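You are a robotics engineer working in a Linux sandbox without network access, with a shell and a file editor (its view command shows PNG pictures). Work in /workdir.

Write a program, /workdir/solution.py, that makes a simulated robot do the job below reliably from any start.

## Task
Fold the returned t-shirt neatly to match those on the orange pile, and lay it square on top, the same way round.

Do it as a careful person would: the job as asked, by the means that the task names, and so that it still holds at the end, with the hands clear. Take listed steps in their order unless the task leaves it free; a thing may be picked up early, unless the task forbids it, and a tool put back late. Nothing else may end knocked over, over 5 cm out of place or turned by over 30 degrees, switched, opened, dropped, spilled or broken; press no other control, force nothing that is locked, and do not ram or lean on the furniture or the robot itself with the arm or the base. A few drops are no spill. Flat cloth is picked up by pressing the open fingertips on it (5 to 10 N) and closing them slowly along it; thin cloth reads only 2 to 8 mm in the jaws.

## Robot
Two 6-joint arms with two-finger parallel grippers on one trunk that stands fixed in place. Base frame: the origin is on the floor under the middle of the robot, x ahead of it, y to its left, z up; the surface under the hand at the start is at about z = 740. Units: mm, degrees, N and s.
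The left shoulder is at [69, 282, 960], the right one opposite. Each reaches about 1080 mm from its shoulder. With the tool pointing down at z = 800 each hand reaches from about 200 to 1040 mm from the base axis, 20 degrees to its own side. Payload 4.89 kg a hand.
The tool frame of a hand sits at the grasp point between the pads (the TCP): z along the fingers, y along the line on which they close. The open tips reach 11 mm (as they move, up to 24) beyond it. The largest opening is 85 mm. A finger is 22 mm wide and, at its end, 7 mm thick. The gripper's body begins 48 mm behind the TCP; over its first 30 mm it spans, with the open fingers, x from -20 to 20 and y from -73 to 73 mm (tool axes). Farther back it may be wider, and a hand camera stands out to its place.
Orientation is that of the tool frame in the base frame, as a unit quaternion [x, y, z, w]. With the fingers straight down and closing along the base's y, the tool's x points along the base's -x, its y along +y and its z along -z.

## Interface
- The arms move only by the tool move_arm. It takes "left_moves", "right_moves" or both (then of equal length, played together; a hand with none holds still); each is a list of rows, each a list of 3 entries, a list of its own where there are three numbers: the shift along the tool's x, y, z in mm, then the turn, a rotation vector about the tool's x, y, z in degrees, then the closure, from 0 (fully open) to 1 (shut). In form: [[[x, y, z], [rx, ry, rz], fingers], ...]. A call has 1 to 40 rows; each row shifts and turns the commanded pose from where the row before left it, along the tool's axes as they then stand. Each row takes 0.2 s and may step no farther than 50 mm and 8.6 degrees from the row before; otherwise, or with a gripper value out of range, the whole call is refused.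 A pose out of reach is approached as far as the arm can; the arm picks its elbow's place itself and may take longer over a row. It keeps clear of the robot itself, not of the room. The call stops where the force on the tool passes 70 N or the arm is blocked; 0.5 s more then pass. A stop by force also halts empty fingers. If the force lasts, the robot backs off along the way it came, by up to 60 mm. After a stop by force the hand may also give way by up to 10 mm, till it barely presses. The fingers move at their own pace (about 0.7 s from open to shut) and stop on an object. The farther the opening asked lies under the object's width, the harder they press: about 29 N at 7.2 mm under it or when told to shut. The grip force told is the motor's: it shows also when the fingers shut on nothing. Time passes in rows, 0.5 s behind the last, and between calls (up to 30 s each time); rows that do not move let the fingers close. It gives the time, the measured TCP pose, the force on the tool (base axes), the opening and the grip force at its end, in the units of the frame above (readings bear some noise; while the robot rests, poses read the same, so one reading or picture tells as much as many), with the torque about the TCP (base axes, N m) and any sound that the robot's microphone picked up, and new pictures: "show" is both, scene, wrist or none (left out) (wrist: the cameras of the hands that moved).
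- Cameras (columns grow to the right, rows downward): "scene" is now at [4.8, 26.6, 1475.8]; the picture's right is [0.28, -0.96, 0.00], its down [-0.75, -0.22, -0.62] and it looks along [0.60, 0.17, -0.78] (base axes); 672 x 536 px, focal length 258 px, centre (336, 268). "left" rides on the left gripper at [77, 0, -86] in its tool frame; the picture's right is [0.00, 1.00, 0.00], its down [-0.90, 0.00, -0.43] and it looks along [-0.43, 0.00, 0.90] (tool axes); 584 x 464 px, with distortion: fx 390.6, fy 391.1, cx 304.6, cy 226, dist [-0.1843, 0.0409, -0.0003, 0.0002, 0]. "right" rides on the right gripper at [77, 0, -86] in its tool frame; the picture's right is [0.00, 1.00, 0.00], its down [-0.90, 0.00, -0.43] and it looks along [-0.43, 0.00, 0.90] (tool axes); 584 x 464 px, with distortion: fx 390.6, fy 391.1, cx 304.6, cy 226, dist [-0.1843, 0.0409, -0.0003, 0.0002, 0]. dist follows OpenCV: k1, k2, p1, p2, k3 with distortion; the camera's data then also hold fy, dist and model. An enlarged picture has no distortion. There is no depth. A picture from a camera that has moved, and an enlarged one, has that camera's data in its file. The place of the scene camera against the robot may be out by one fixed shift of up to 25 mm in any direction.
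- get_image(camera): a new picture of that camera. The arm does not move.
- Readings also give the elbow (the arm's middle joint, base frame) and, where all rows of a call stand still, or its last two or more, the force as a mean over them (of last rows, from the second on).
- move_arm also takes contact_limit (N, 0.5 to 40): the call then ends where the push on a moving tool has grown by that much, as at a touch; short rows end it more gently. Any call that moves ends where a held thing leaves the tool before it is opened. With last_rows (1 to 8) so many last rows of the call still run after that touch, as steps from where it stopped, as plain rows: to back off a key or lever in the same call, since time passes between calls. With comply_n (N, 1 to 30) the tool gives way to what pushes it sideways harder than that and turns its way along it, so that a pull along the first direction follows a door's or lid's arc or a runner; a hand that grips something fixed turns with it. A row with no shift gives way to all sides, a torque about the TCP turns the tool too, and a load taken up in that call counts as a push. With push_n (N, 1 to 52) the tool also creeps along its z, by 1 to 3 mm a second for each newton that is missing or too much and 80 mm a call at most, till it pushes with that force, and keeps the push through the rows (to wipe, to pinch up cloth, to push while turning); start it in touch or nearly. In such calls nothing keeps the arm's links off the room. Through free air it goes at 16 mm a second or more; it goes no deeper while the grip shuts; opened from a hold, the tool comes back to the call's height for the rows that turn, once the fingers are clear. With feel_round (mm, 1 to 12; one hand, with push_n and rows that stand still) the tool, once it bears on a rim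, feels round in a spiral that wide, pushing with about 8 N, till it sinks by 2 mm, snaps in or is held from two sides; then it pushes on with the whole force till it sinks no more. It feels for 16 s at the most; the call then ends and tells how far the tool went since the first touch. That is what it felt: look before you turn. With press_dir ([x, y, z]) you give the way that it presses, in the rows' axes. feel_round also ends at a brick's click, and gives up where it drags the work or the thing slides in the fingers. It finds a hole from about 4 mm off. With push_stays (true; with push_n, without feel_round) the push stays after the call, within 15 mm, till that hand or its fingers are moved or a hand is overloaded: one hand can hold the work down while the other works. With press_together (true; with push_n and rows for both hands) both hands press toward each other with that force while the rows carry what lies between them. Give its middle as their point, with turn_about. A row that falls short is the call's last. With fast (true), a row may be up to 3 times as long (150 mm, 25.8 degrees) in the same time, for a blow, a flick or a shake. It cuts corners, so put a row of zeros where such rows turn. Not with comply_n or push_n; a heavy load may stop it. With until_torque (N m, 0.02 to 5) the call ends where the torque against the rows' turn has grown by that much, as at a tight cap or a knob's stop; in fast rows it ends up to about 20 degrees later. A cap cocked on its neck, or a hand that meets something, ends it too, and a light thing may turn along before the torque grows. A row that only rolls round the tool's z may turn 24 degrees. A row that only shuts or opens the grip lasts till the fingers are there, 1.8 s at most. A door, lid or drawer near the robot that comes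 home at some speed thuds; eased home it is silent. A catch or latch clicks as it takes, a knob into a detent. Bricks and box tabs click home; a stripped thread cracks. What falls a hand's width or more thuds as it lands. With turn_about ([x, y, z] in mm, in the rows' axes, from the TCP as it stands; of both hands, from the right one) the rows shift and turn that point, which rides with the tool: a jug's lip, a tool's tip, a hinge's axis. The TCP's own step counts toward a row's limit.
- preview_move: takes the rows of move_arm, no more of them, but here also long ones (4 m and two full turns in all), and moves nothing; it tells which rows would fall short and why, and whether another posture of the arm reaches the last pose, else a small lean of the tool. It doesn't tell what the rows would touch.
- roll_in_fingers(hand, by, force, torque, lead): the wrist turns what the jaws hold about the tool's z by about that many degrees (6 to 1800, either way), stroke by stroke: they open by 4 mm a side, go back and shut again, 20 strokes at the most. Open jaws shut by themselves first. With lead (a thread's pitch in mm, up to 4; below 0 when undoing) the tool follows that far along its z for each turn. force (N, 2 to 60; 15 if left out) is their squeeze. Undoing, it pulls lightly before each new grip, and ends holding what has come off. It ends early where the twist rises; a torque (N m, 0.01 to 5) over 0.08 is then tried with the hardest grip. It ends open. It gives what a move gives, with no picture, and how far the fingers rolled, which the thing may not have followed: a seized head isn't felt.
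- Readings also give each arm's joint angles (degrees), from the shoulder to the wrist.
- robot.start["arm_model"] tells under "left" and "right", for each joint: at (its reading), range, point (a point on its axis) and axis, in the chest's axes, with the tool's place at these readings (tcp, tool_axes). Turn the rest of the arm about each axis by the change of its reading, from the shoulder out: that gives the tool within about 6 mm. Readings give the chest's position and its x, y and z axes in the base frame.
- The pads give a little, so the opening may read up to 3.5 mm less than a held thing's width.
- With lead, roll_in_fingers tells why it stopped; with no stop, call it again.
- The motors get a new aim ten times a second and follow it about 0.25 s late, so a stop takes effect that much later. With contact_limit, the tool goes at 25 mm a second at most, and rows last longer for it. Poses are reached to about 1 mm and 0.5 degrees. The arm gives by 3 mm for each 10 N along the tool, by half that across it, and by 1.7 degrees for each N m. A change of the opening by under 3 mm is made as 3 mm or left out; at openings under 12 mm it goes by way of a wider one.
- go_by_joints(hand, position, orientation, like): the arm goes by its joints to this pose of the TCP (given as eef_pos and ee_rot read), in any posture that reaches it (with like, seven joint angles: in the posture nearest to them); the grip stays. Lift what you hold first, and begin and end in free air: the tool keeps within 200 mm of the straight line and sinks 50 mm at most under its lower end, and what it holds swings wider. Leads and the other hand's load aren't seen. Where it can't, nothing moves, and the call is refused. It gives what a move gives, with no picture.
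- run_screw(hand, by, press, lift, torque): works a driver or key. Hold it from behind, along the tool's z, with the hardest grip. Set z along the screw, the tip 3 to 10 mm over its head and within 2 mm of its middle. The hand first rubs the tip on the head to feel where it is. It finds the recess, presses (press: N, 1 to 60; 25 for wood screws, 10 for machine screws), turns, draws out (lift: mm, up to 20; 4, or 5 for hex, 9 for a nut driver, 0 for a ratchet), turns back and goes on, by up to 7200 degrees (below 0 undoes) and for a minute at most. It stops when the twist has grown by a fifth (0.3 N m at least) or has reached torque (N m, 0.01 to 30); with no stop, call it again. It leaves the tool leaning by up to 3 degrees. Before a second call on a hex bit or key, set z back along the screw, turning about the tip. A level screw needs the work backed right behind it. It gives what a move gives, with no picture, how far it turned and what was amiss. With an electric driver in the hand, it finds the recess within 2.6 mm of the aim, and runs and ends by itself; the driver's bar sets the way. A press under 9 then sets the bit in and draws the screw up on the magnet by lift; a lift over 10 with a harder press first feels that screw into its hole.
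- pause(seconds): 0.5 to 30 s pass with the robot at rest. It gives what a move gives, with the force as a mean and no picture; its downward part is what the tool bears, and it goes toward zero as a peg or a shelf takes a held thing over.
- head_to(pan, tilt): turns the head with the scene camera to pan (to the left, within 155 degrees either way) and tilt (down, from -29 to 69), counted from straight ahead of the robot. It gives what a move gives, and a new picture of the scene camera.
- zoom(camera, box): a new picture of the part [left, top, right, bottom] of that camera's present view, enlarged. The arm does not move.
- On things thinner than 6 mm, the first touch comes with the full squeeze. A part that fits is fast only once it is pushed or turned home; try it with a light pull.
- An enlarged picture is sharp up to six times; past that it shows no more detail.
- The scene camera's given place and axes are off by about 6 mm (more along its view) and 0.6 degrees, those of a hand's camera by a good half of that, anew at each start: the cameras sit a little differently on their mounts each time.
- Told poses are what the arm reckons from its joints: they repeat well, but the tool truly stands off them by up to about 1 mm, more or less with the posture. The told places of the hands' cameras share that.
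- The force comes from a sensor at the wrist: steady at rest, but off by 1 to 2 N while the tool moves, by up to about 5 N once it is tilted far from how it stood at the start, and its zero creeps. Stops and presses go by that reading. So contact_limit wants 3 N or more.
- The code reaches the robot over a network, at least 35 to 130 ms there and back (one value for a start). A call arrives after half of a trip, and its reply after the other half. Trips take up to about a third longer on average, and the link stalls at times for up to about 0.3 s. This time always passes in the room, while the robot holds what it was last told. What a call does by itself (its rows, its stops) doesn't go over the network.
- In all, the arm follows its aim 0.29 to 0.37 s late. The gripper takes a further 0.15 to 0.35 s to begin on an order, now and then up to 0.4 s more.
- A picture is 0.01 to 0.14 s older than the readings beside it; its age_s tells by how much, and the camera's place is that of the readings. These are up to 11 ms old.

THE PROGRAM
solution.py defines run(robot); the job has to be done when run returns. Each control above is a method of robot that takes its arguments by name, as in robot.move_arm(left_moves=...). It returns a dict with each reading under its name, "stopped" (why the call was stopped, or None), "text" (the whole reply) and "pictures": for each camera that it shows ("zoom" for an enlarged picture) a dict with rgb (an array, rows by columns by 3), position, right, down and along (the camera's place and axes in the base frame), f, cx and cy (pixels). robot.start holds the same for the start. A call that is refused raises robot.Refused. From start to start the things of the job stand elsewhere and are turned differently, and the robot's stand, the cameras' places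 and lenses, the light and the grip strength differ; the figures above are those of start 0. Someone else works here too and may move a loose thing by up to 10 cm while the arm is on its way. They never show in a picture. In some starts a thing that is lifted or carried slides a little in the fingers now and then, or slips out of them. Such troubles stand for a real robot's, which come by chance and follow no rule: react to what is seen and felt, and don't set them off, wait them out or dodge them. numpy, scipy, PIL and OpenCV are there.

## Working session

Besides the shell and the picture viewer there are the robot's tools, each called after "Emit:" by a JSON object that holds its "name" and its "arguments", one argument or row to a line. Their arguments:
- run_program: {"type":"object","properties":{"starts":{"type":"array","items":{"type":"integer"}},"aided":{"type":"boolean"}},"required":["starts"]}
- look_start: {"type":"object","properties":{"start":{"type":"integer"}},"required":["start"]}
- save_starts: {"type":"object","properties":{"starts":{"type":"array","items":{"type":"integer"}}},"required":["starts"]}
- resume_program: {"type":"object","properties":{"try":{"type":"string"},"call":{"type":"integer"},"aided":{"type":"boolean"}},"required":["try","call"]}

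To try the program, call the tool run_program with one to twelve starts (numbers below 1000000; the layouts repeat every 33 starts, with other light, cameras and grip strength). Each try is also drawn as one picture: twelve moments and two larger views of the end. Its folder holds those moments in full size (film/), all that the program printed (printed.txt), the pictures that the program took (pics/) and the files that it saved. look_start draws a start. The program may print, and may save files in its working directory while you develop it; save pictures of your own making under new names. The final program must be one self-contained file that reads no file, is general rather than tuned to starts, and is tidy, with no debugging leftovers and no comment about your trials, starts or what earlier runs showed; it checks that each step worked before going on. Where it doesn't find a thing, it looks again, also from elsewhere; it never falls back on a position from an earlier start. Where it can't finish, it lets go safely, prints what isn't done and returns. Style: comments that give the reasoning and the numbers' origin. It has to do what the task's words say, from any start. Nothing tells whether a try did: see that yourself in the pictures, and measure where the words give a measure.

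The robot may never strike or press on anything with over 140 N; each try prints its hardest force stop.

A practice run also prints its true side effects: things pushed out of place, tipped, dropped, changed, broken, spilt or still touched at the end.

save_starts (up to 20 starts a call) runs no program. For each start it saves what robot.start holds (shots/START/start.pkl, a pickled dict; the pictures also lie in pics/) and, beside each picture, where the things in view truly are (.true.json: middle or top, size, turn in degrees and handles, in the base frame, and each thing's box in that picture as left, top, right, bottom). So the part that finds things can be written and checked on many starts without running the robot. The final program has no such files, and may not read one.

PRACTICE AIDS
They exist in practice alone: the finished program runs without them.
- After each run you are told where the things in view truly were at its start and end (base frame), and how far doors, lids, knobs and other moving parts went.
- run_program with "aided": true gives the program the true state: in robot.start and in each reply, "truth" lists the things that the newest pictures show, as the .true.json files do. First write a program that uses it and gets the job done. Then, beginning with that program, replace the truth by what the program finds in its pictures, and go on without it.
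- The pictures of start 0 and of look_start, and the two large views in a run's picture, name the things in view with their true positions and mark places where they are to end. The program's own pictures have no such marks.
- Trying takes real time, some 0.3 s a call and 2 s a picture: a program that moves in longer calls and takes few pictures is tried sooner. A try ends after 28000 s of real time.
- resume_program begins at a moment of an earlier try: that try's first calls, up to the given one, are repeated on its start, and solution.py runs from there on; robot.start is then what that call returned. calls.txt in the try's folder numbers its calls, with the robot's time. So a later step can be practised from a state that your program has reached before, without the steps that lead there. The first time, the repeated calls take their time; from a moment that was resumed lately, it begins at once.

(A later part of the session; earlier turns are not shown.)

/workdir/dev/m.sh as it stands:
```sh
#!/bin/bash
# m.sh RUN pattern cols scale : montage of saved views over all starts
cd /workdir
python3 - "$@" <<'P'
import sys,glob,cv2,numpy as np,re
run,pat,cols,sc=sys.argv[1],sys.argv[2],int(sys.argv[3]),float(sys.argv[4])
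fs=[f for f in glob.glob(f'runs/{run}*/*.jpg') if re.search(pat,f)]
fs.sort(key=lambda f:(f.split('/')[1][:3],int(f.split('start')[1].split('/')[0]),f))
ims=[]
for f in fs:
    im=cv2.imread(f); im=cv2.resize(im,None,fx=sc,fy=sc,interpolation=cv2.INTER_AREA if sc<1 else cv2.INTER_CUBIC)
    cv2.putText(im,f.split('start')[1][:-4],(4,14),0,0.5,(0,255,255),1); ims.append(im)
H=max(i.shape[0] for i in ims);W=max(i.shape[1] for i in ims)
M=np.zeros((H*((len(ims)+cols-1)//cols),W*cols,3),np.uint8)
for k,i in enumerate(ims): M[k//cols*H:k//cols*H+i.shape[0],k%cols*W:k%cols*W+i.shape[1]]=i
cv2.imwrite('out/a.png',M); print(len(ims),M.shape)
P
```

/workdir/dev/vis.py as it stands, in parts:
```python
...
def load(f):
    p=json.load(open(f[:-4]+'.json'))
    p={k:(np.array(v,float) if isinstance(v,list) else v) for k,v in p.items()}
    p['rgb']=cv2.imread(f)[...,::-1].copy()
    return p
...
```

View /workdir/out/a.png

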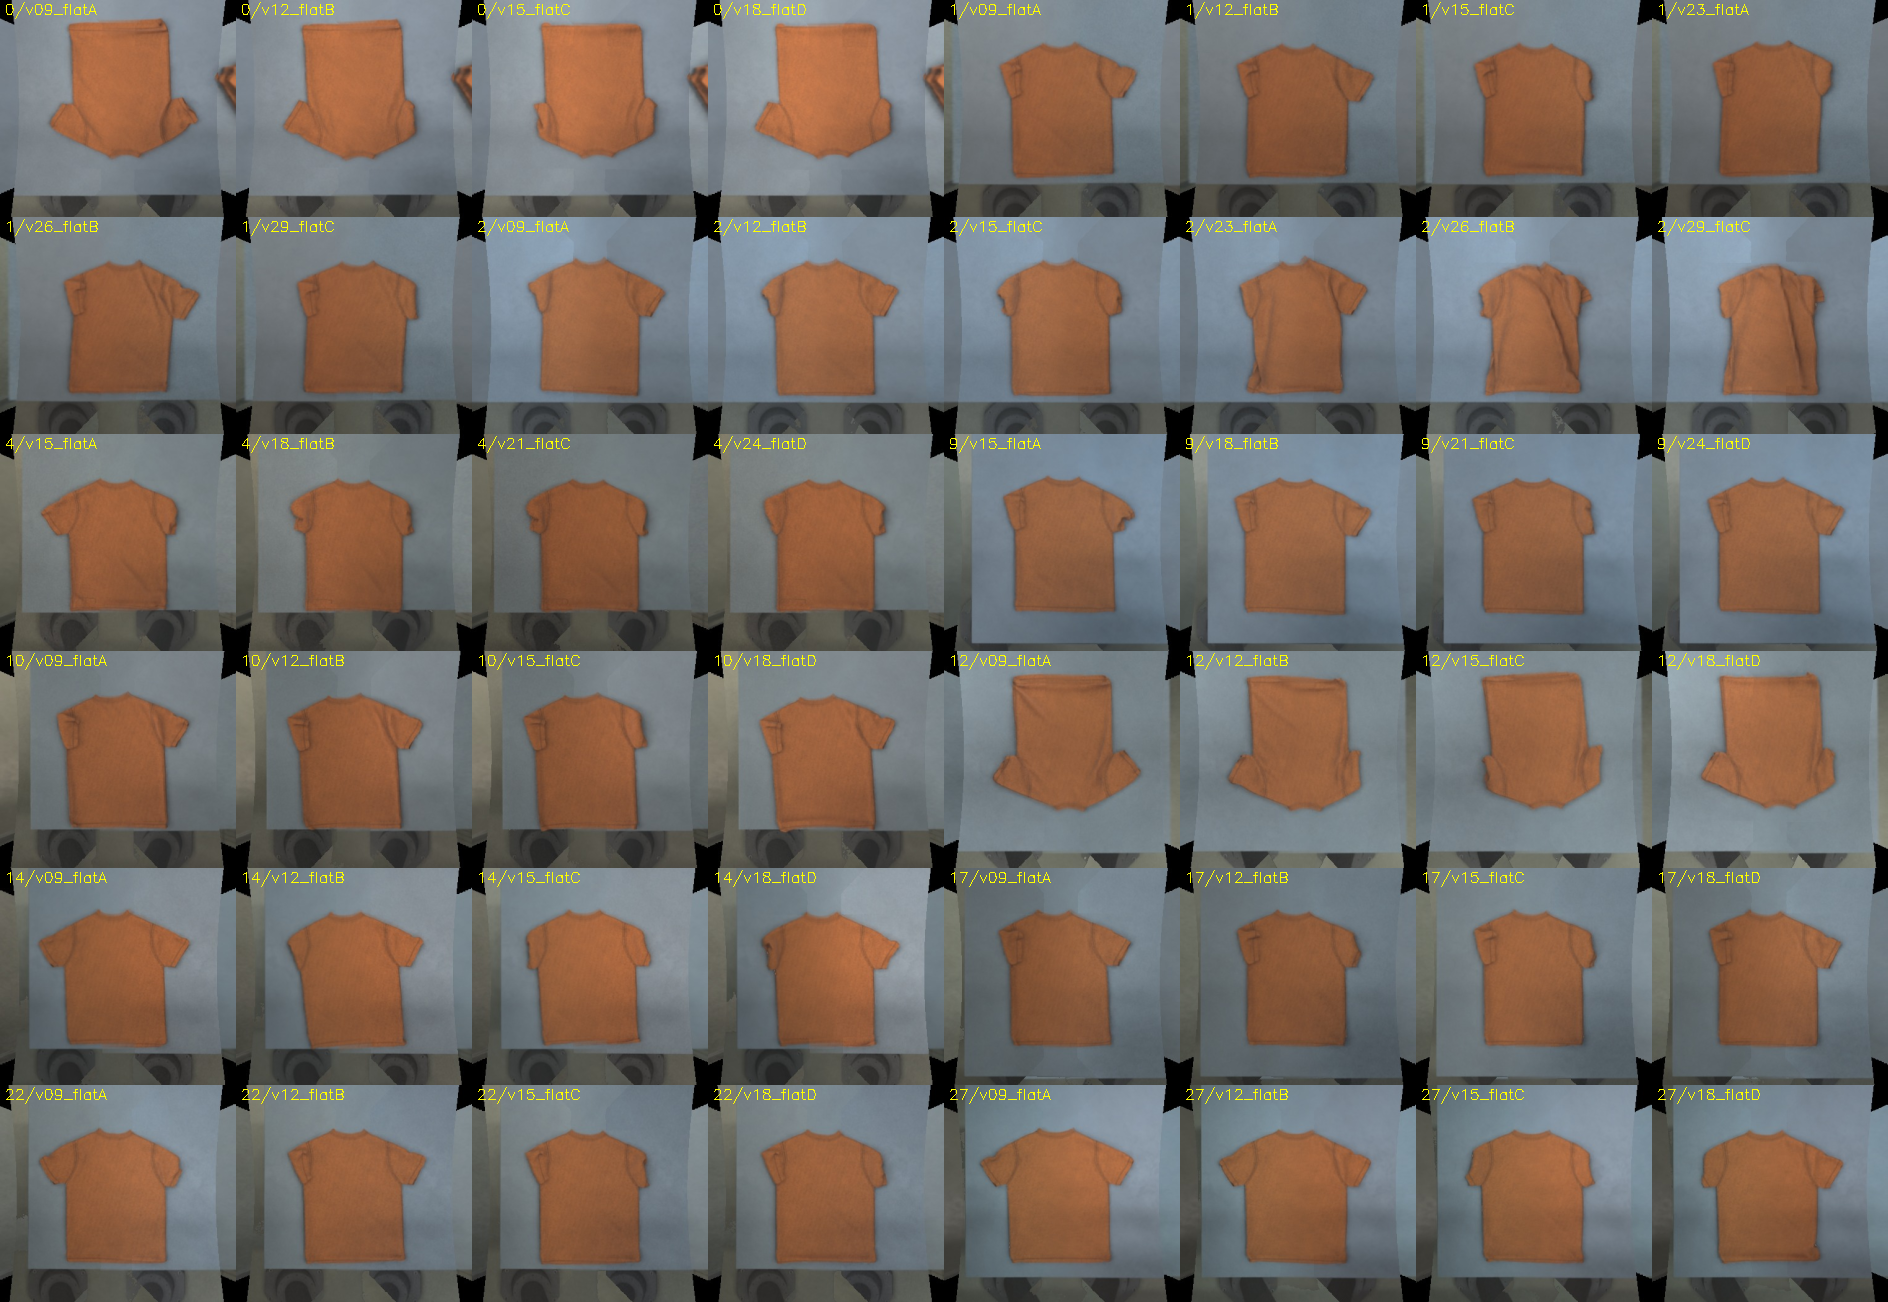

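```bash
cd /workdir; dev/m.sh 014 'v(09|15)_flatA' 4 1.25
```

```text
11 (1314, 1900, 3)
```

View /workdir/out/a.png

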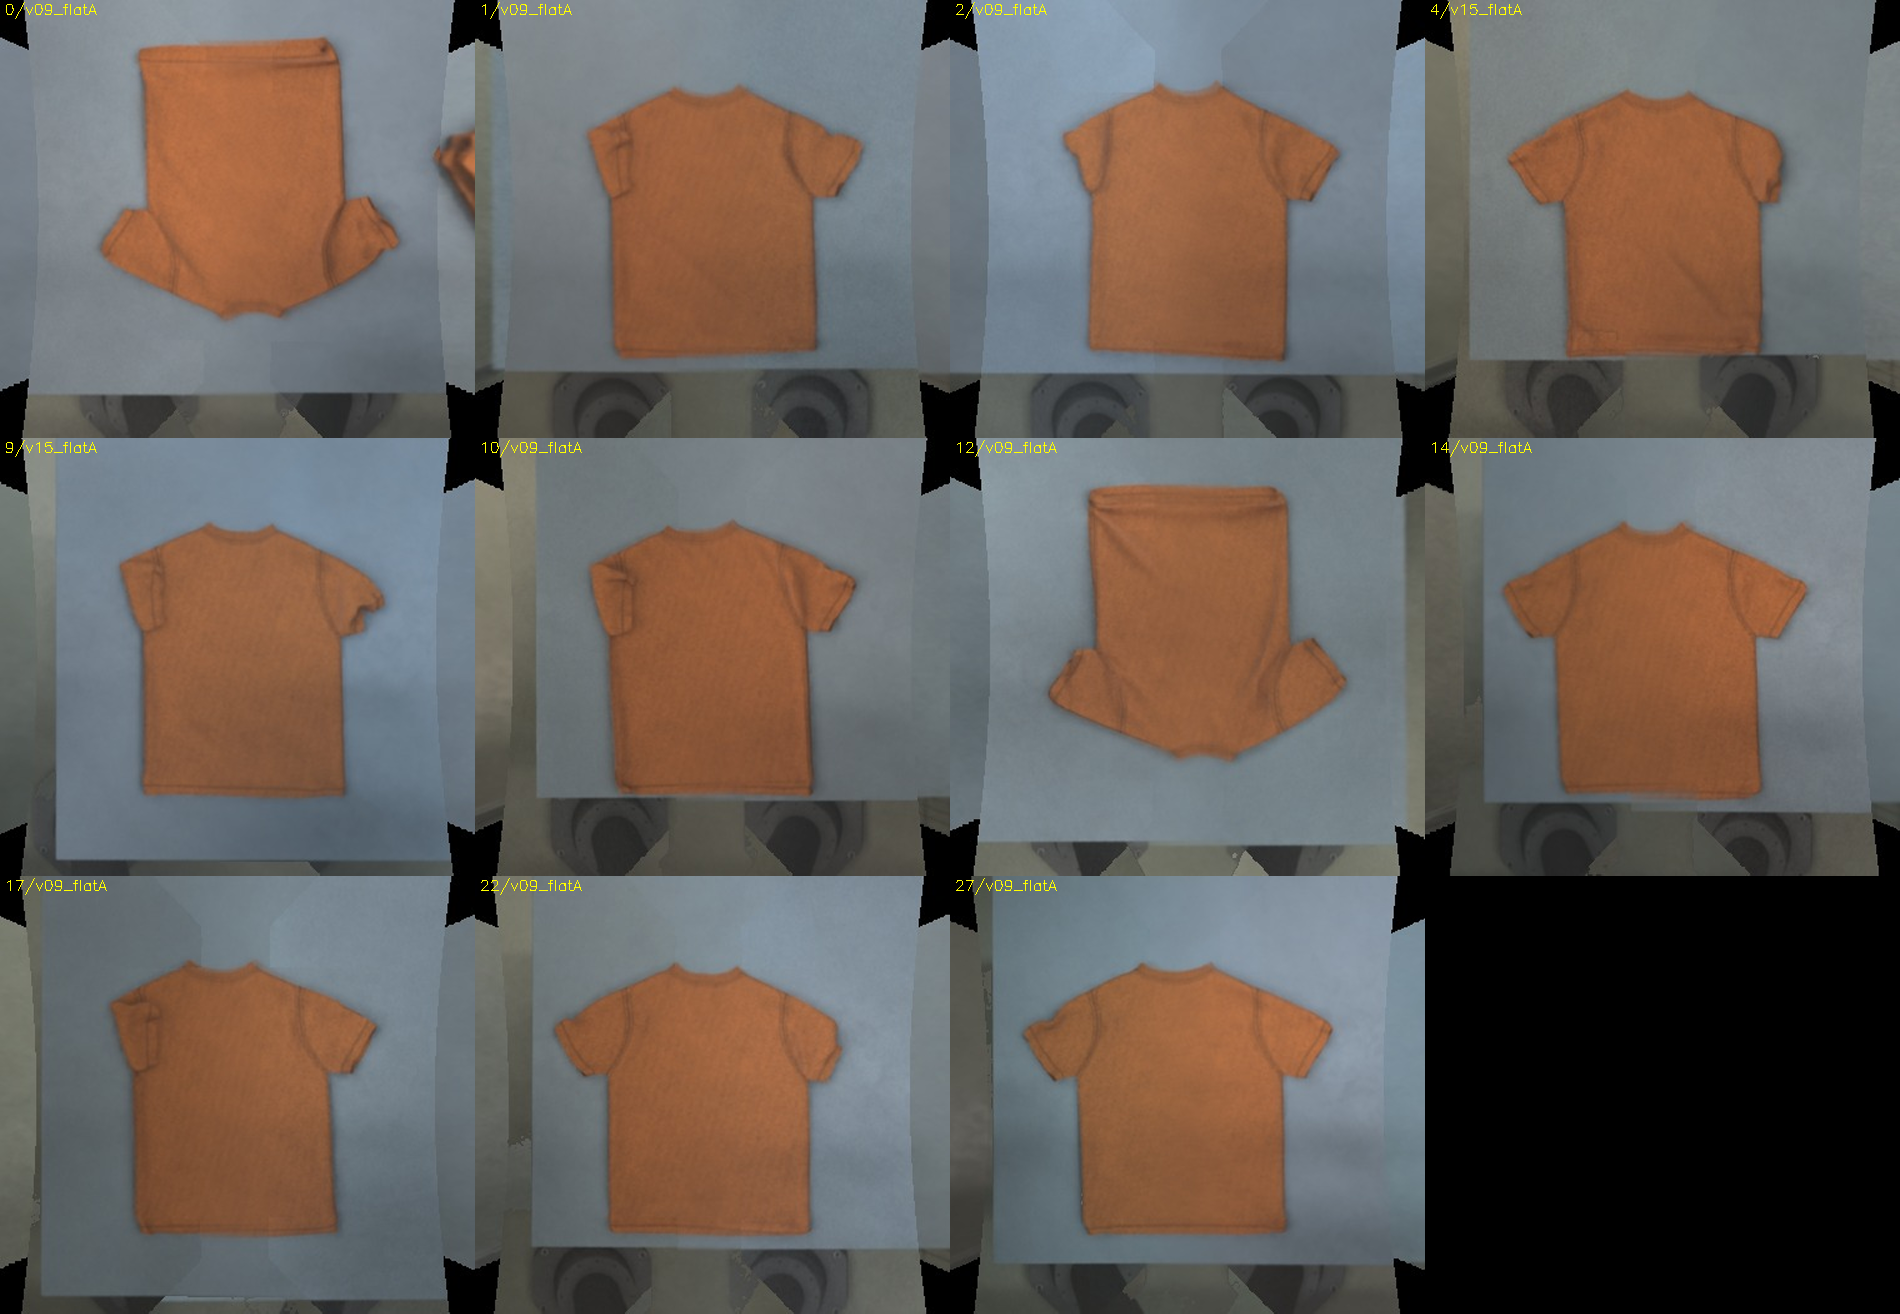

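```bash
cd /workdir; ls runs/012_start0 runs/012_start0/film runs/011_start0; cat runs/012_start0/printed.txt | cut -c1-400 | head -30; cat dev/e8.py; cat dev/e9.py; python3 -c "
import json
d=json.load(open('shots/0/pics/'+__import__('os').listdir('shots/0/pics')[0])) if False else None
"; ls shots/0 shots/0/pics; cat shots/0/pics/*scene.true.json | head -120 | tr -d ' \n'
```

```text
runs/011_start0:
calls.txt
film
film.png
pics
printed.txt
solution.py

runs/012_start0:
calls.txt
film
film.png
pics
printed.txt
solution.py

runs/012_start0/film:
00_139s.png
01_147s.png
02_166s.png
03_175s.png
04_185s.png
05_203s.png
06_214s.png
07_220s.png
08_224s.png
09_226s.png
10_235s.png
11_238s.png
touch right t=213.8 l [481.2, 329.9, 949.4] cmd [480. 330. 950.] F[2.6, -0.2, -0.3] open 84.6 gf 0.0 | r [644.4, -11.9, 766.5] cmd [644.4 -11.9 766.5] F[0.5, 0.0, 2.8] open 50.3 gf 0.4 |
pinched t=215.6 l [481.2, 329.9, 949.4] cmd [480. 330. 950.] F[2.7, -0.1, -0.3] open 84.6 gf 0.0 | r [644.2, -13.0, 770.3] cmd [644.4 -12.5 768.9] F[-0.4, 0.3, 3.5] open 4.3 gf 28.9 |
up t=217.5 l [481.3, 329.8, 949.4] cmd [480. 330. 950.] F[2.7, -0.4, -0.2] open 84.6 gf 0.1 | r [599.3, -12.3, 893.8] cmd [600.  -12.  893.8] F[-0.2, -0.2, 0.8] open 3.9 gf 28.3 |
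up t=219.9 l [481.2, 329.8, 949.4] cmd [480. 330. 950.] F[2.9, -0.4, -0.5] open 84.6 gf 0.0 | r [570.4, -12.7, 1094.1] cmd [ 570.   -12.  1093.8] F[-0.1, -0.4, 0.4] open 3.9 gf 28.4 |
TRUTH {'own_corners': [[550.0, 19.0, 862.0], [550.0, -23.0, 870.0], [562.0, -19.0, 994.0], [576.0, 29.0, 995.0]], 'neck': [582.0, -7.0, 876.0], 'lies_open': 0.1, 'top_z': 1087.0}
laid t=228.5 l [481.3, 329.7, 949.4] cmd [480. 330. 950.] F[2.9, -0.2, 0.0] open 84.6 gf 0.0 | r [603.6, -503.6, 809.3] cmd [ 602.7 -503.6  809.3] F[4.3, 1.7, 1.7] open 3.5 gf 29.1 |
TRUTH {'own_corners': [[761.0, -375.0, 786.0], [782.0, -421.0, 793.0], [688.0, -465.0, 805.0], [671.0, -412.0, 801.0]], 'neck': [773.0, -396.0, 797.0], 'lies_open': 0.24, 'top_z': 830.0}
def run(robot):
    a = Arms(robot)
    V=np.array
    # left flap: fold line y=+73 at the hem, +83 at the sleeve
    sp={"left": (V([842,126.]), down(0)), "right": (V([545,172.]), down(0))}
    pinch(a, sp)
    flip(a, sp, {"left": [842,2*73-126+4], "right": [545,2*83-172+4]}, n=8, lean=15)
    release(a, HANDS)
    look2(a, 570, z=1080); shirt(a)
    sp={"right": (V([845,-168.]), down(0)), "left": (V([545,-202.]), down(0))}
    pinch(a, sp)
    flip(a, sp, {"right": [845,-2*113+168-4], "left": [545,-2*103+202-4]}, n=8, lean=15, end_h=14)
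    release(a, HANDS)
    look2(a, 570, z=1080); shirt(a)
    sp={"left": (V([850,50.]), down(-90)), "right": (V([853,-90.]), down(90))}
    sp={"left": (V([850,52.]), tilt(down(-90),[0,-1],12)), "right": (V([853,-92.]), tilt(down(90),[0,1],12))}
    pinch(a, sp, above=25, show="wrist")
    flip(a, sp, {"left": [462,62], "right": [462,-82]}, n=16, lean=25, end_h=22, height=0.75)
    release(a, HANDS)
    look2(a, 500, z=1000); shirt(a)
def run(robot):
    a = Arms(robot)
    V=np.array
    a.go(left=([480,330,950],down(-100,-50)))
    R=down(90)
    pinch(a, {"right": (V([645,-12.]), R)}, w=50, above=30, show="wrist")
    a.go(right=(tcp([600,-12],130,R),), step=25, show="scene"); a.say("up")
    a.go(right=(tcp([570,-12],330,R),), step=35, wait=2, show="both"); a.say("up"); shirt(a)
    robot.get_image(camera="left")
    robot.zoom(camera="scene", box=[250,150,450,310])
    c=V([703,-441.]); e=V([np.cos(np.radians(32)),np.sin(np.radians(32))])
    R=turnz(32,R); L=205
    a.go(right=(tcp(c+e*105,42+L+40,R),R), step=35, wait=2, show="scene")
    path=[]
    for t in np.arange(1,15)/14:
        S=tilt(R,e,50*t)
        x=(t+np.sin(t*np.pi/2))/2; z=((1-t)+np.cos(t*np.pi/2))/2
        path.append((tcp(c+e*(105-205*x),42+12+(L-10)*z,S),S,1.0))
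    a.play({"right":path[:7]}, show="scene")
    a.play({"right":path[7:]}, show="scene"); a.say("laid")
    release(a, ["right"], 35)
    a.go(right=([c[0]-30,c[1],1000],down(32,10),0.0), show="both"); shirt(a)
    a.go(right=([c[0]-150,c[1]+120,900],down(-40,-25),0.0), show="wrist")
shots/0:
pics
start.pkl

shots/0/pics:
000_left.json
000_left.png
000_left.true.json
000_right.json
000_right.png
000_right.true.json
000_scene.json
000_scene.png
000_scene.true.json
{"time_s":0.0,"things":[{"name":"returnedt-shirt","centre":[566.0,115.0,762.0],"corners":[[478.0,173.0,746.0],[534.0,-18.0,773.0],[688.0,169.0,747.0],[555.0,236.0,764.0]],"top_z":803.0,"own_corners":[[526.0,138.0,741.0],[559.0,101.0,762.0],[488.0,187.0,743.0],[530.0,43.0,741.0]],"lies_open":0.24,"neck":[672.0,186.0,744.0],"box":[321,241,392,289]}]}
```

View /workdir/runs/012_start0/film.png

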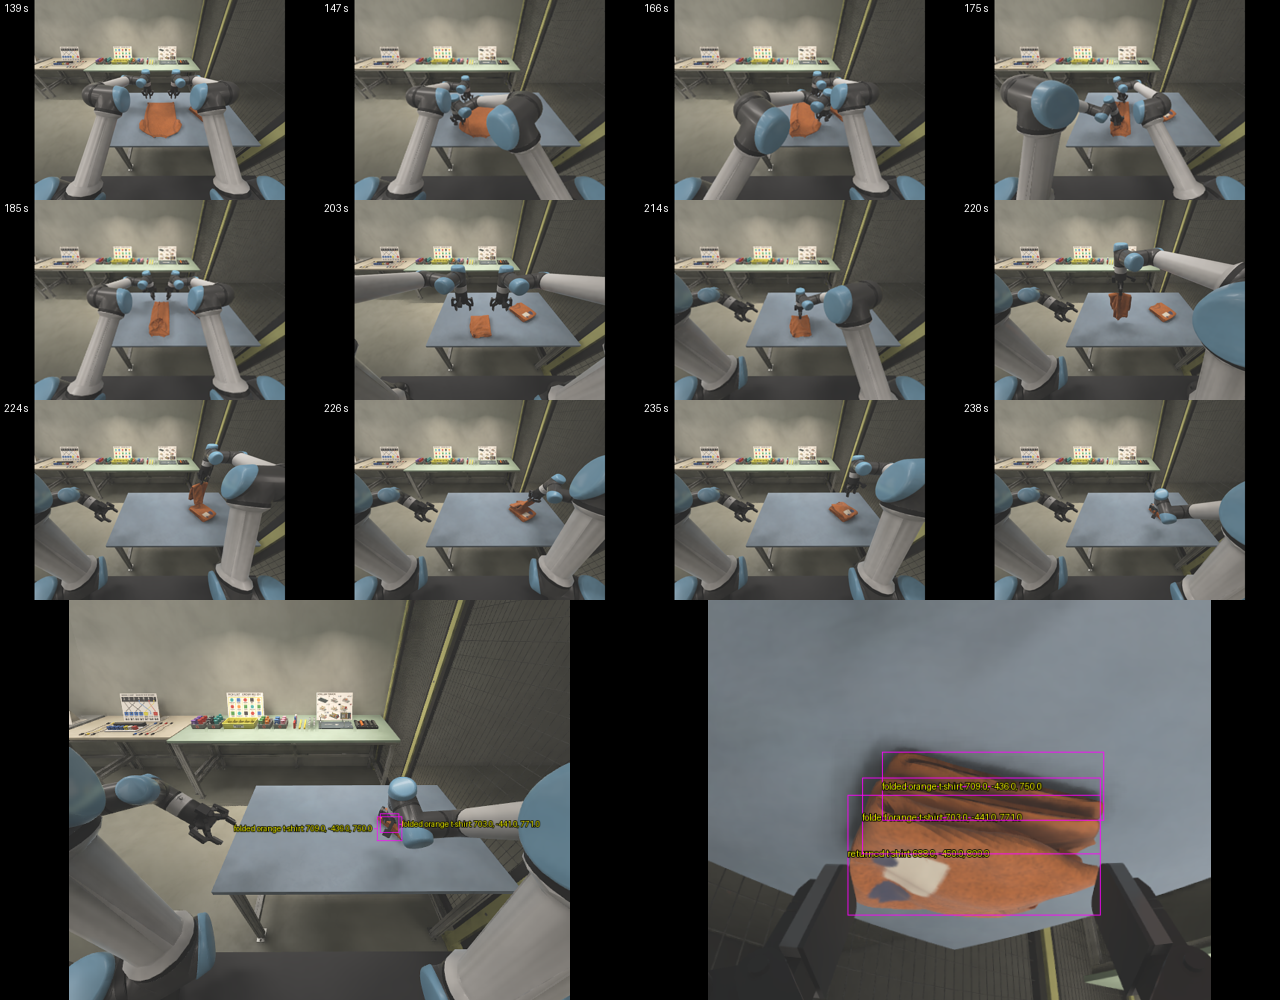

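```bash
cd /workdir; ls runs/012_start0/pics | tail -30; cat runs/011_start0/printed.txt | grep TRUTH | cut -c1-300
```

```text
117_left.json
117_left.png
117_right.json
117_right.png
117_scene.json
117_scene.png
119_right.json
119_right.png
124_scene.json
124_scene.png
125_right.json
125_right.png
125_scene.json
125_scene.png
126_left.json
126_left.png
127_zoom.json
127_zoom.png
128_scene.json
128_scene.png
129_scene.json
129_scene.png
130_scene.json
130_scene.png
133_right.json
133_right.png
133_scene.json
133_scene.png
134_right.json
134_right.png
TRUTH {'own_corners': [[848.0, 14.0, 767.0], [860.0, -156.0, 751.0], [567.0, -197.0, 741.0], [551.0, 33.0, 759.0]], 'neck': [437.0, 2.0, 742.0], 'lies_open': 0.72, 'top_z': 779.0}
TRUTH {'own_corners': [[854.0, -5.0, 766.0], [860.0, -49.0, 758.0], [561.0, -16.0, 754.0], [560.0, 35.0, 760.0]], 'neck': [443.0, 8.0, 742.0], 'lies_open': 0.51, 'top_z': 779.0}
TRUTH {'own_corners': [[424.0, 7.0, 742.0], [429.0, -41.0, 744.0], [572.0, -20.0, 752.0], [570.0, 30.0, 758.0]], 'neck': [457.0, -2.0, 741.0], 'lies_open': 0.27, 'top_z': 784.0}
```

```bash
cd /workdir; ls runs/012_start0/pics | grep png | tail -32 | tr '\n' ' '; python3 - <<'P'
import cv2,numpy as np,glob
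d='runs/012_start0/pics/'
fs=sorted(glob.glob(d+'*.png'))
names=['117_left','117_right','126_left','127_zoom','133_right','134_right']
ims=[cv2.resize(cv2.imread(d+n+'.png'),(584,464)) for n in names]
cv2.imwrite('out/a.png',np.vstack([np.hstack(ims[:3]),np.hstack(ims[3:])]))
P
```

```text
117_left.png 117_right.png 117_scene.png 119_right.png 124_scene.png 125_right.png 125_scene.png 126_left.png 127_zoom.png 128_scene.png 129_scene.png 130_scene.png 133_right.png 133_scene.png 134_right.png 
```

View /workdir/out/a.png

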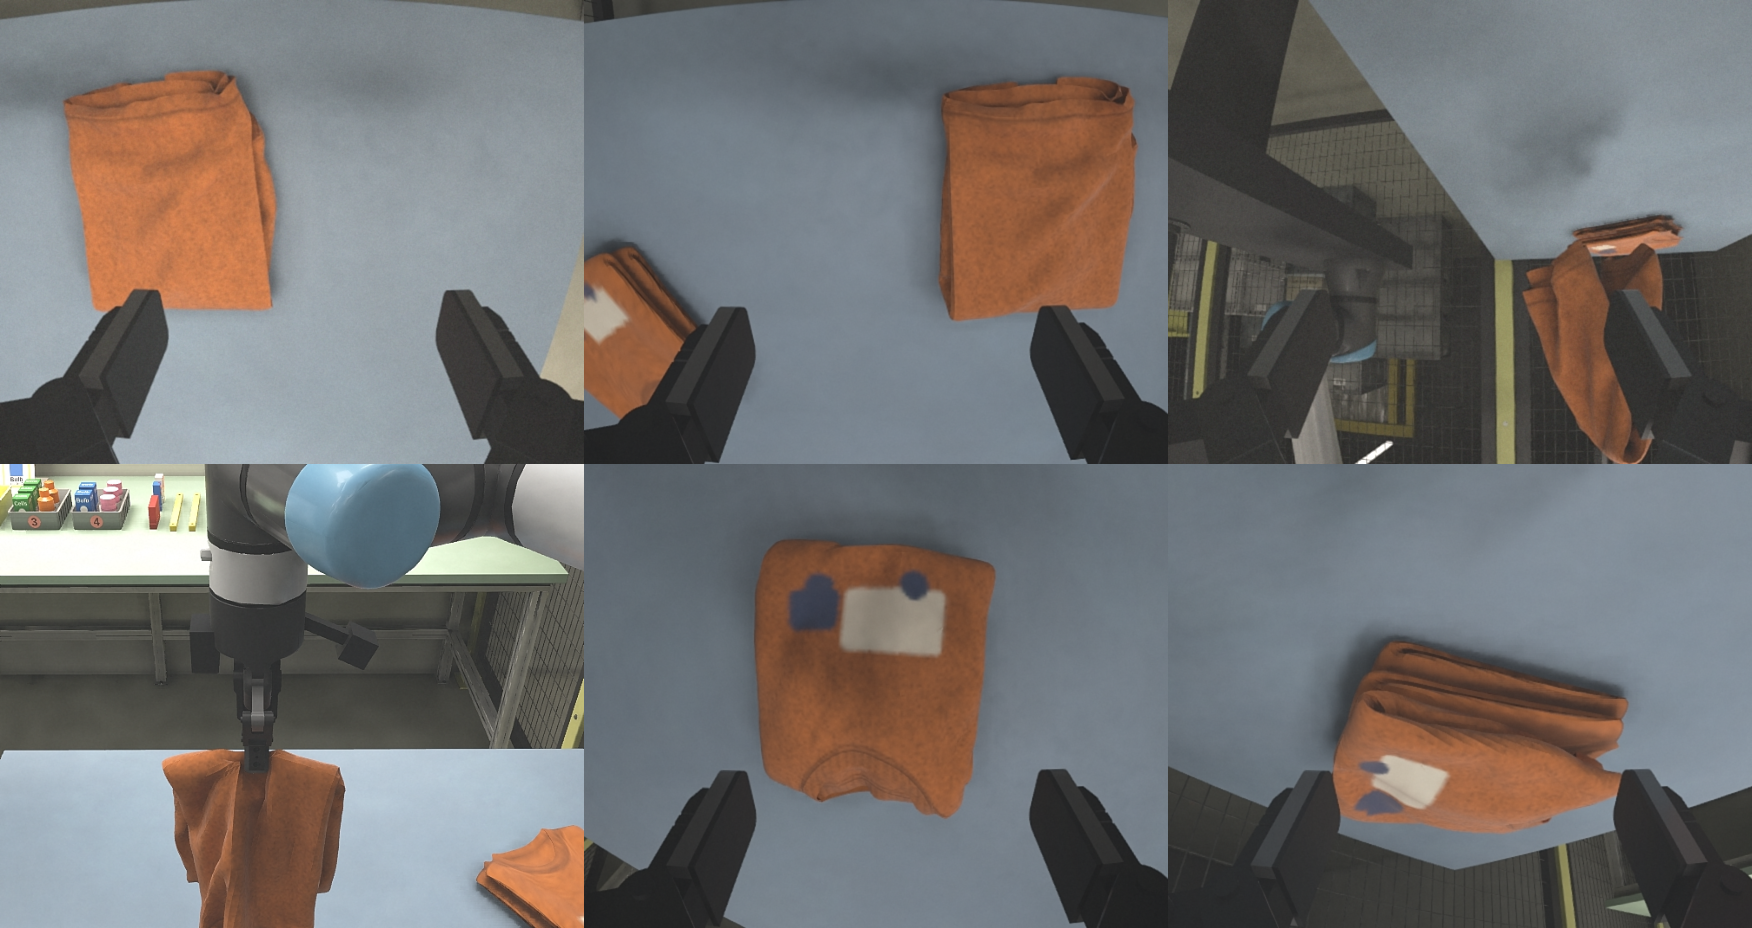

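```bash
cd /workdir; dev/m.sh 014 'start(0|2|12|22)/v.._pile|start(4|9)/v0[5-9]_cuffs' 5 1.0; cp out/a.png out/b.png; cat runs/014_start30/log.txt; ls runs/014_start30 runs/014_start30/pics; tail -3 runs/014_start30/calls_log.txt
```

```text
10 (700, 1900, 3)
table near 460 far 1162 ends 360 -844, 3 pictures
runs/014_start30:
calls.txt
calls_log.txt
film
film.png
log.txt
pics
printed.txt
solution.py
v01_survey.jpg

runs/014_start30/pics:
000_left.json
000_left.png
000_right.json
000_right.png
000_scene.json
000_scene.png
002_left.json
002_left.png
003_right.json
003_right.png
006_right.json
006_right.png
008_left.json
008_left.png
t=3.5 real=3 l [709, 272, 400, -90, 0, 0] miss 0.5 F[1.1, -0.1, -0.4] open 85.0 gf 0 | r [709, -108, 400, 90, 0, 0] miss 1.2 F[-0.2, -0.1, -0.5] open 85.0 gf 0 | 
t=7.7 real=10 r [760, -348, 400, 0, -8, -14] miss 0.9 F[-0.2, 0.6, -1.0] open 85.0 gf 0 | 
t=11.9 real=19 l [648, -9, 370, -90, 0, 13] miss 1.2 F[0.9, 0.9, -1.1] open 85.0 gf 0 | 
```

View /workdir/out/b.png

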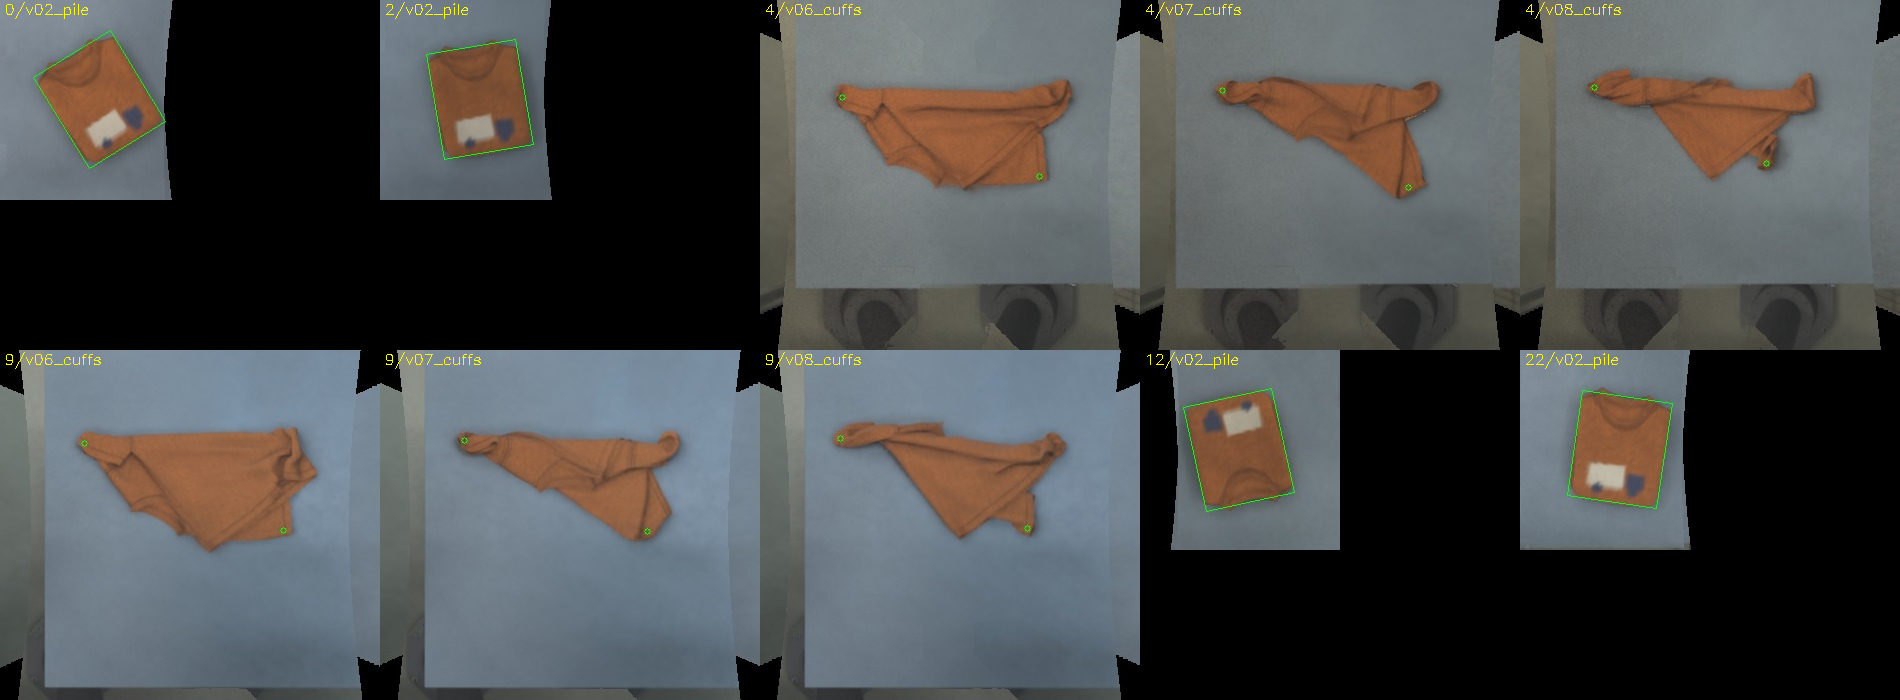

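```bash
cd /workdir; dev/m.sh 014 'start(30|1|12|14)/v01_survey' 2 0.7; cp out/a.png out/b.png; dev/m.sh 014 'start(0|1|2|10|12|14|17|22|27)/v0[5-7]_(cuffs|hem)' 6 0.8
```

```text
4 (770, 1680, 3)
18 (840, 1824, 3)
```

View /workdir/out/b.png

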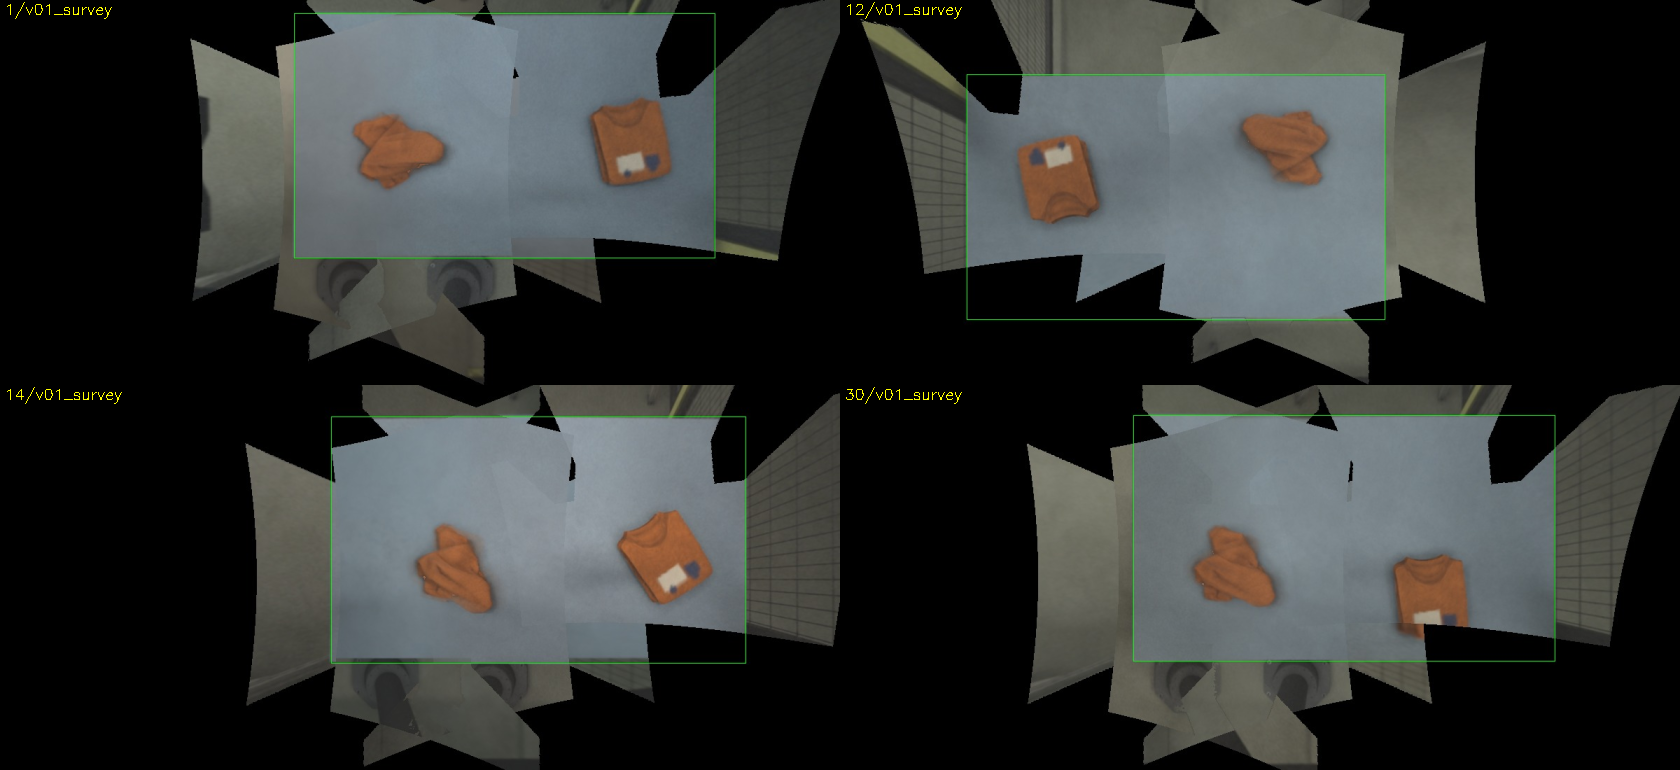

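View /workdir/out/a.png

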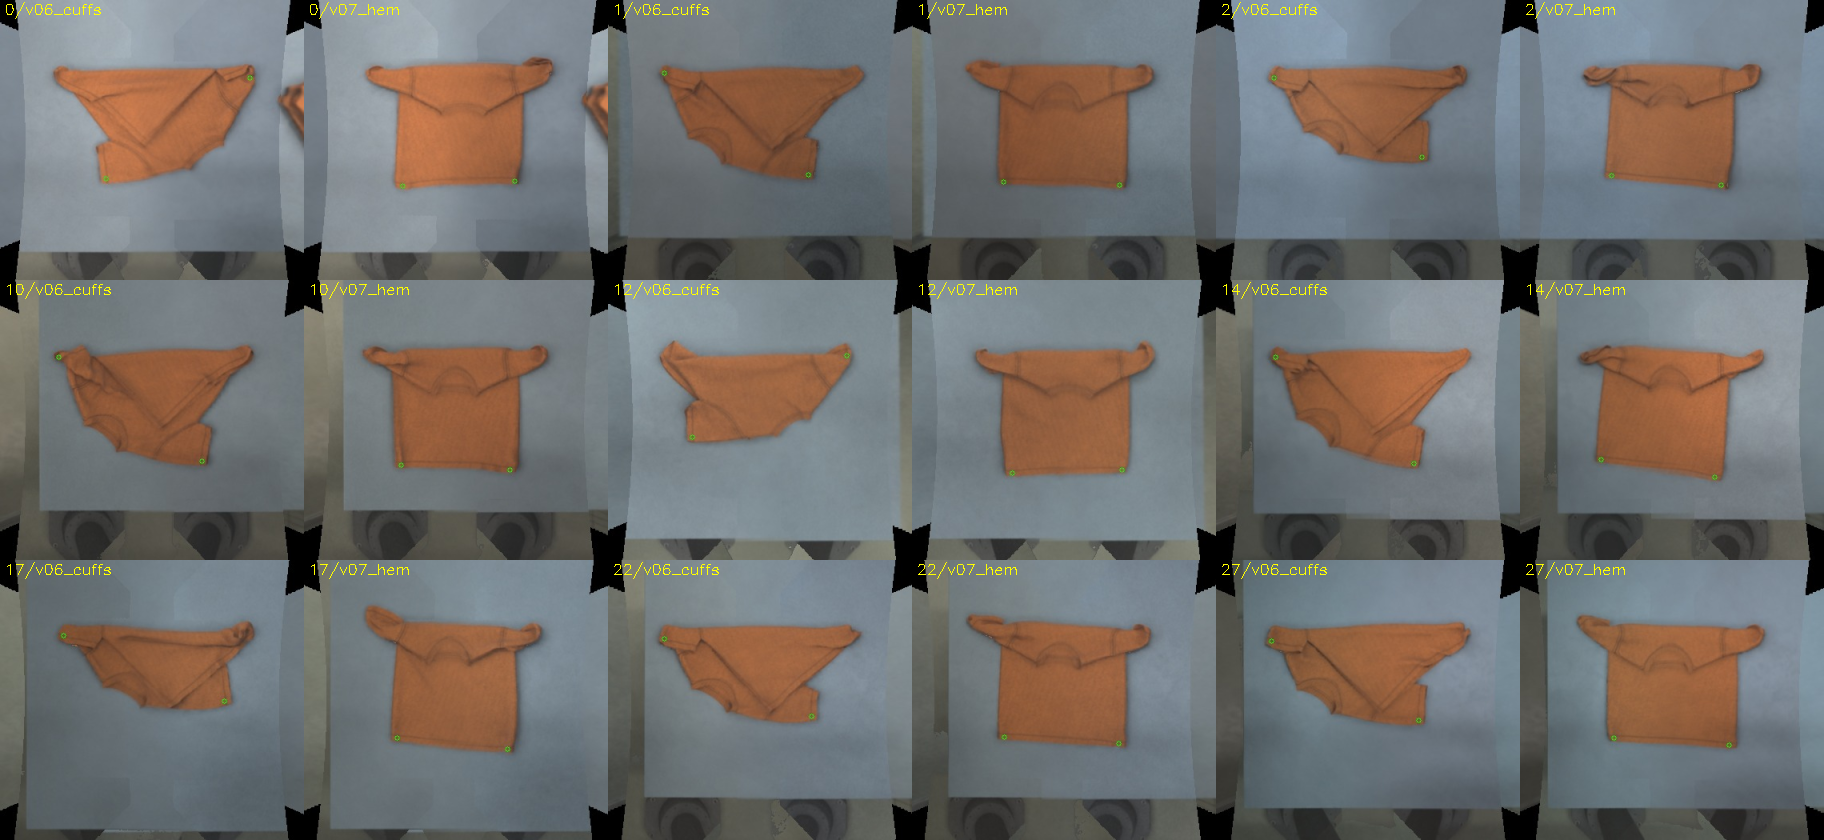

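```bash
cd /workdir; cat dev/layouts.py | head -40; python3 dev/layouts.py 2>/dev/null | head -40; python3 - <<'P'
import pickle
s=pickle.load(open('shots/0/start.pkl','rb'))
for j in s['arm_model']['right']['joints'] if isinstance(s['arm_model']['right'],dict) and 'joints' in s['arm_model']['right'] else s['arm_model']['right'].items(): print(j)
P
grep -h "^table\|^pile" runs/013*/log.txt runs/014*/log.txt | cut -c1-70 | paste - - | head -30
```

```text
import pickle,cv2,numpy as np,json
def project(p,P):
    d=P-p['position']; z=d@p['along']; x=d@p['right']/z; y=d@p['down']/z
    if 'dist' in p and p['dist'] is not None:
        k=p['dist']; r2=np.minimum(x*x+y*y,2.0); s=1+k[0]*r2+k[1]*r2*r2
        x,y=x*s,y*s
    u=p['cx']+p['f']*x; v=p['cy']+p.get('fy',p['f'])*y
    u[z<1]=-1
    return u,v
ims=[]
for s in range(33):
    d=pickle.load(open(f'shots/{s}/start.pkl','rb'))
    res=5
    X,Y=np.meshgrid(np.arange(1400,100,-res),np.arange(1000,-1200,-res),indexing='ij')
    P=np.stack([X,Y,np.full(X.shape,740)],-1).astype(float)
    p=d['pictures']['scene']
    u,v=project(p,P)
    im=cv2.remap(p['rgb'][...,::-1],u.astype('f4'),v.astype('f4'),cv2.INTER_LINEAR)
    for y,c in ((420,(0,255,0)),(-420,(0,0,255))):
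        cv2.circle(im,((1000-y)//res,(1400-60)//res),925//res,c,1)
    cv2.putText(im,str(s),(5,25),0,0.8,(0,255,255),2)
    ims.append(im)
while len(ims)%4: ims.append(ims[0]*0)
M=np.vstack([np.hstack(ims[i:i+4]) for i in range(0,len(ims),4)])
cv2.imwrite('out/a.png',M)
('at', [19.74, 10.74, 0.0, 84.35, 95.19, 89.93, 19.75])
('range', [[-170.0, 170.0], [-95.0, 112.0], [0.0, 0.0], [2.0, 164.0], [-66.0, 273.0], [-170.0, 170.0], [-175.0, 175.0]])
('point', [[60.0, -420.0, 0.0], [13.4, -290.1, 0.0], [13.4, -290.1, 0.0], [132.2, -386.7, 417.5], [499.7, -254.8, 382.7], [456.8, -135.3, 382.7], [551.1, -101.3, 282.9]])
('axis', [[0.0, 0.0, 1.0], [-0.3377, 0.9412, 0.0], [0.0, 0.0, 0.0], [-0.3377, 0.9412, 0.0], [0.3377, -0.9412, 0.0], [-0.9412, -0.3377, -0.0016], [0.0011, 0.0016, -1.0]])
('slides', [False, False, False, False, False, False, False])
('tcp', [551.2, -101.1, 140.8])
('tool_axes', [[-1.0, 0.0001, -0.0011], [0.0001, 1.0, 0.0016], [0.0011, 0.0016, -1.0]])
table near 352 far 1068 ends 414 -798, 3 pictures	pile [ 701. -441.] dir 31.4 size 212 x 180 h 45.1 
table near 512 far 1210 ends 358 -844, 3 pictures	pile [ 841. -589.] dir 11.4 size 213 x 180 h 30.8 
table near 298 far 1110 ends 260 -1072, 3 pictures	pile [ 600. -671.] dir -22.2 size 214 x 182 h 39.1 
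table near 336 far 1036 ends 836 -358, 3 pictures	pile [737. 567.] dir -167.7 size 213 x 180 h 35.1 
table near 454 far 1158 ends 252 -932, 3 pictures	pile [ 752. -700.] dir 32.1 size 214 x 181 h 42.6 
table near 310 far 1012 ends 314 -884, 3 pictures	pile [ 554. -687.] dir 30.1 size 212 x 179 h 37.7 
table near 508 far 1220 ends 420 -792, 3 pictures	pile [ 775. -571.] dir 9.6 size 213 x 181 h 42.2 
table near 458 far 1158 ends 210 -980, 3 pictures	pile [ 664. -651.] dir -8.4 size 212 x 181 h 33.3 
table near 368 far 1060 ends 298 -894, 3 pictures	pile [ 568. -703.] dir 24.2 size 214 x 180 h 35.1 
table near 460 far 1162 ends 360 -844, 3 pictures	table near 268 far 1136 ends 306 -1088, 3 pictures
pile [ 731. -600.] dir 23.5 size 213 x 181 h 27.8 	table near 310 far 1010 ends 108 -1086, 3 pictures
pile [ 580. -896.] dir 27.2 size 212 x 179 h 32.9 	grep: runs/013*/log.txt: No such file or directory
```

```bash
cd /workdir; dev/m.sh 014 'start(4|10)/v01_survey' 2 0.8; cat > dev/lib.py <<'P'
import glob,pickle,json,os,cv2,numpy as np
src=''.join(open(f).read() for f in sorted(glob.glob('/workdir/src/*.py')))
exec(src,globals())
def load_pic(path):
    d=json.load(open(path[:-4]+'.json')); 
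    p={k:(np.array(v) if isinstance(v,list) else v) for k,v in d.items()}
    p['rgb']=cv2.imread(path)[...,::-1].copy(); return p
P
cat runs/014_start4/pics/002_left.json | tr -d ' \n'; ls runs/014_start4/pics | head -20
```

```text
2 (440, 1920, 3)
{"position":[683.5,238.7,1248.7],"right":[1.0,0.0032,0.0006],"down":[0.0026,-0.9054,0.4245],"along":[0.0019,-0.4245,-0.9054],"f":390.6,"cx":304.6,"cy":226.0,"fy":391.1,"dist":[-0.1843,0.0409,-0.0003,0.0002,0],"model":"radial","age_s":0.042}000_left.json
000_left.png
000_right.json
000_right.png
000_scene.json
000_scene.png
002_left.json
002_left.png
003_right.json
003_right.png
006_right.json
006_right.png
009_right.json
009_right.png
011_right.json
011_right.png
012_scene.json
012_scene.png
014_left.json
014_left.png
```

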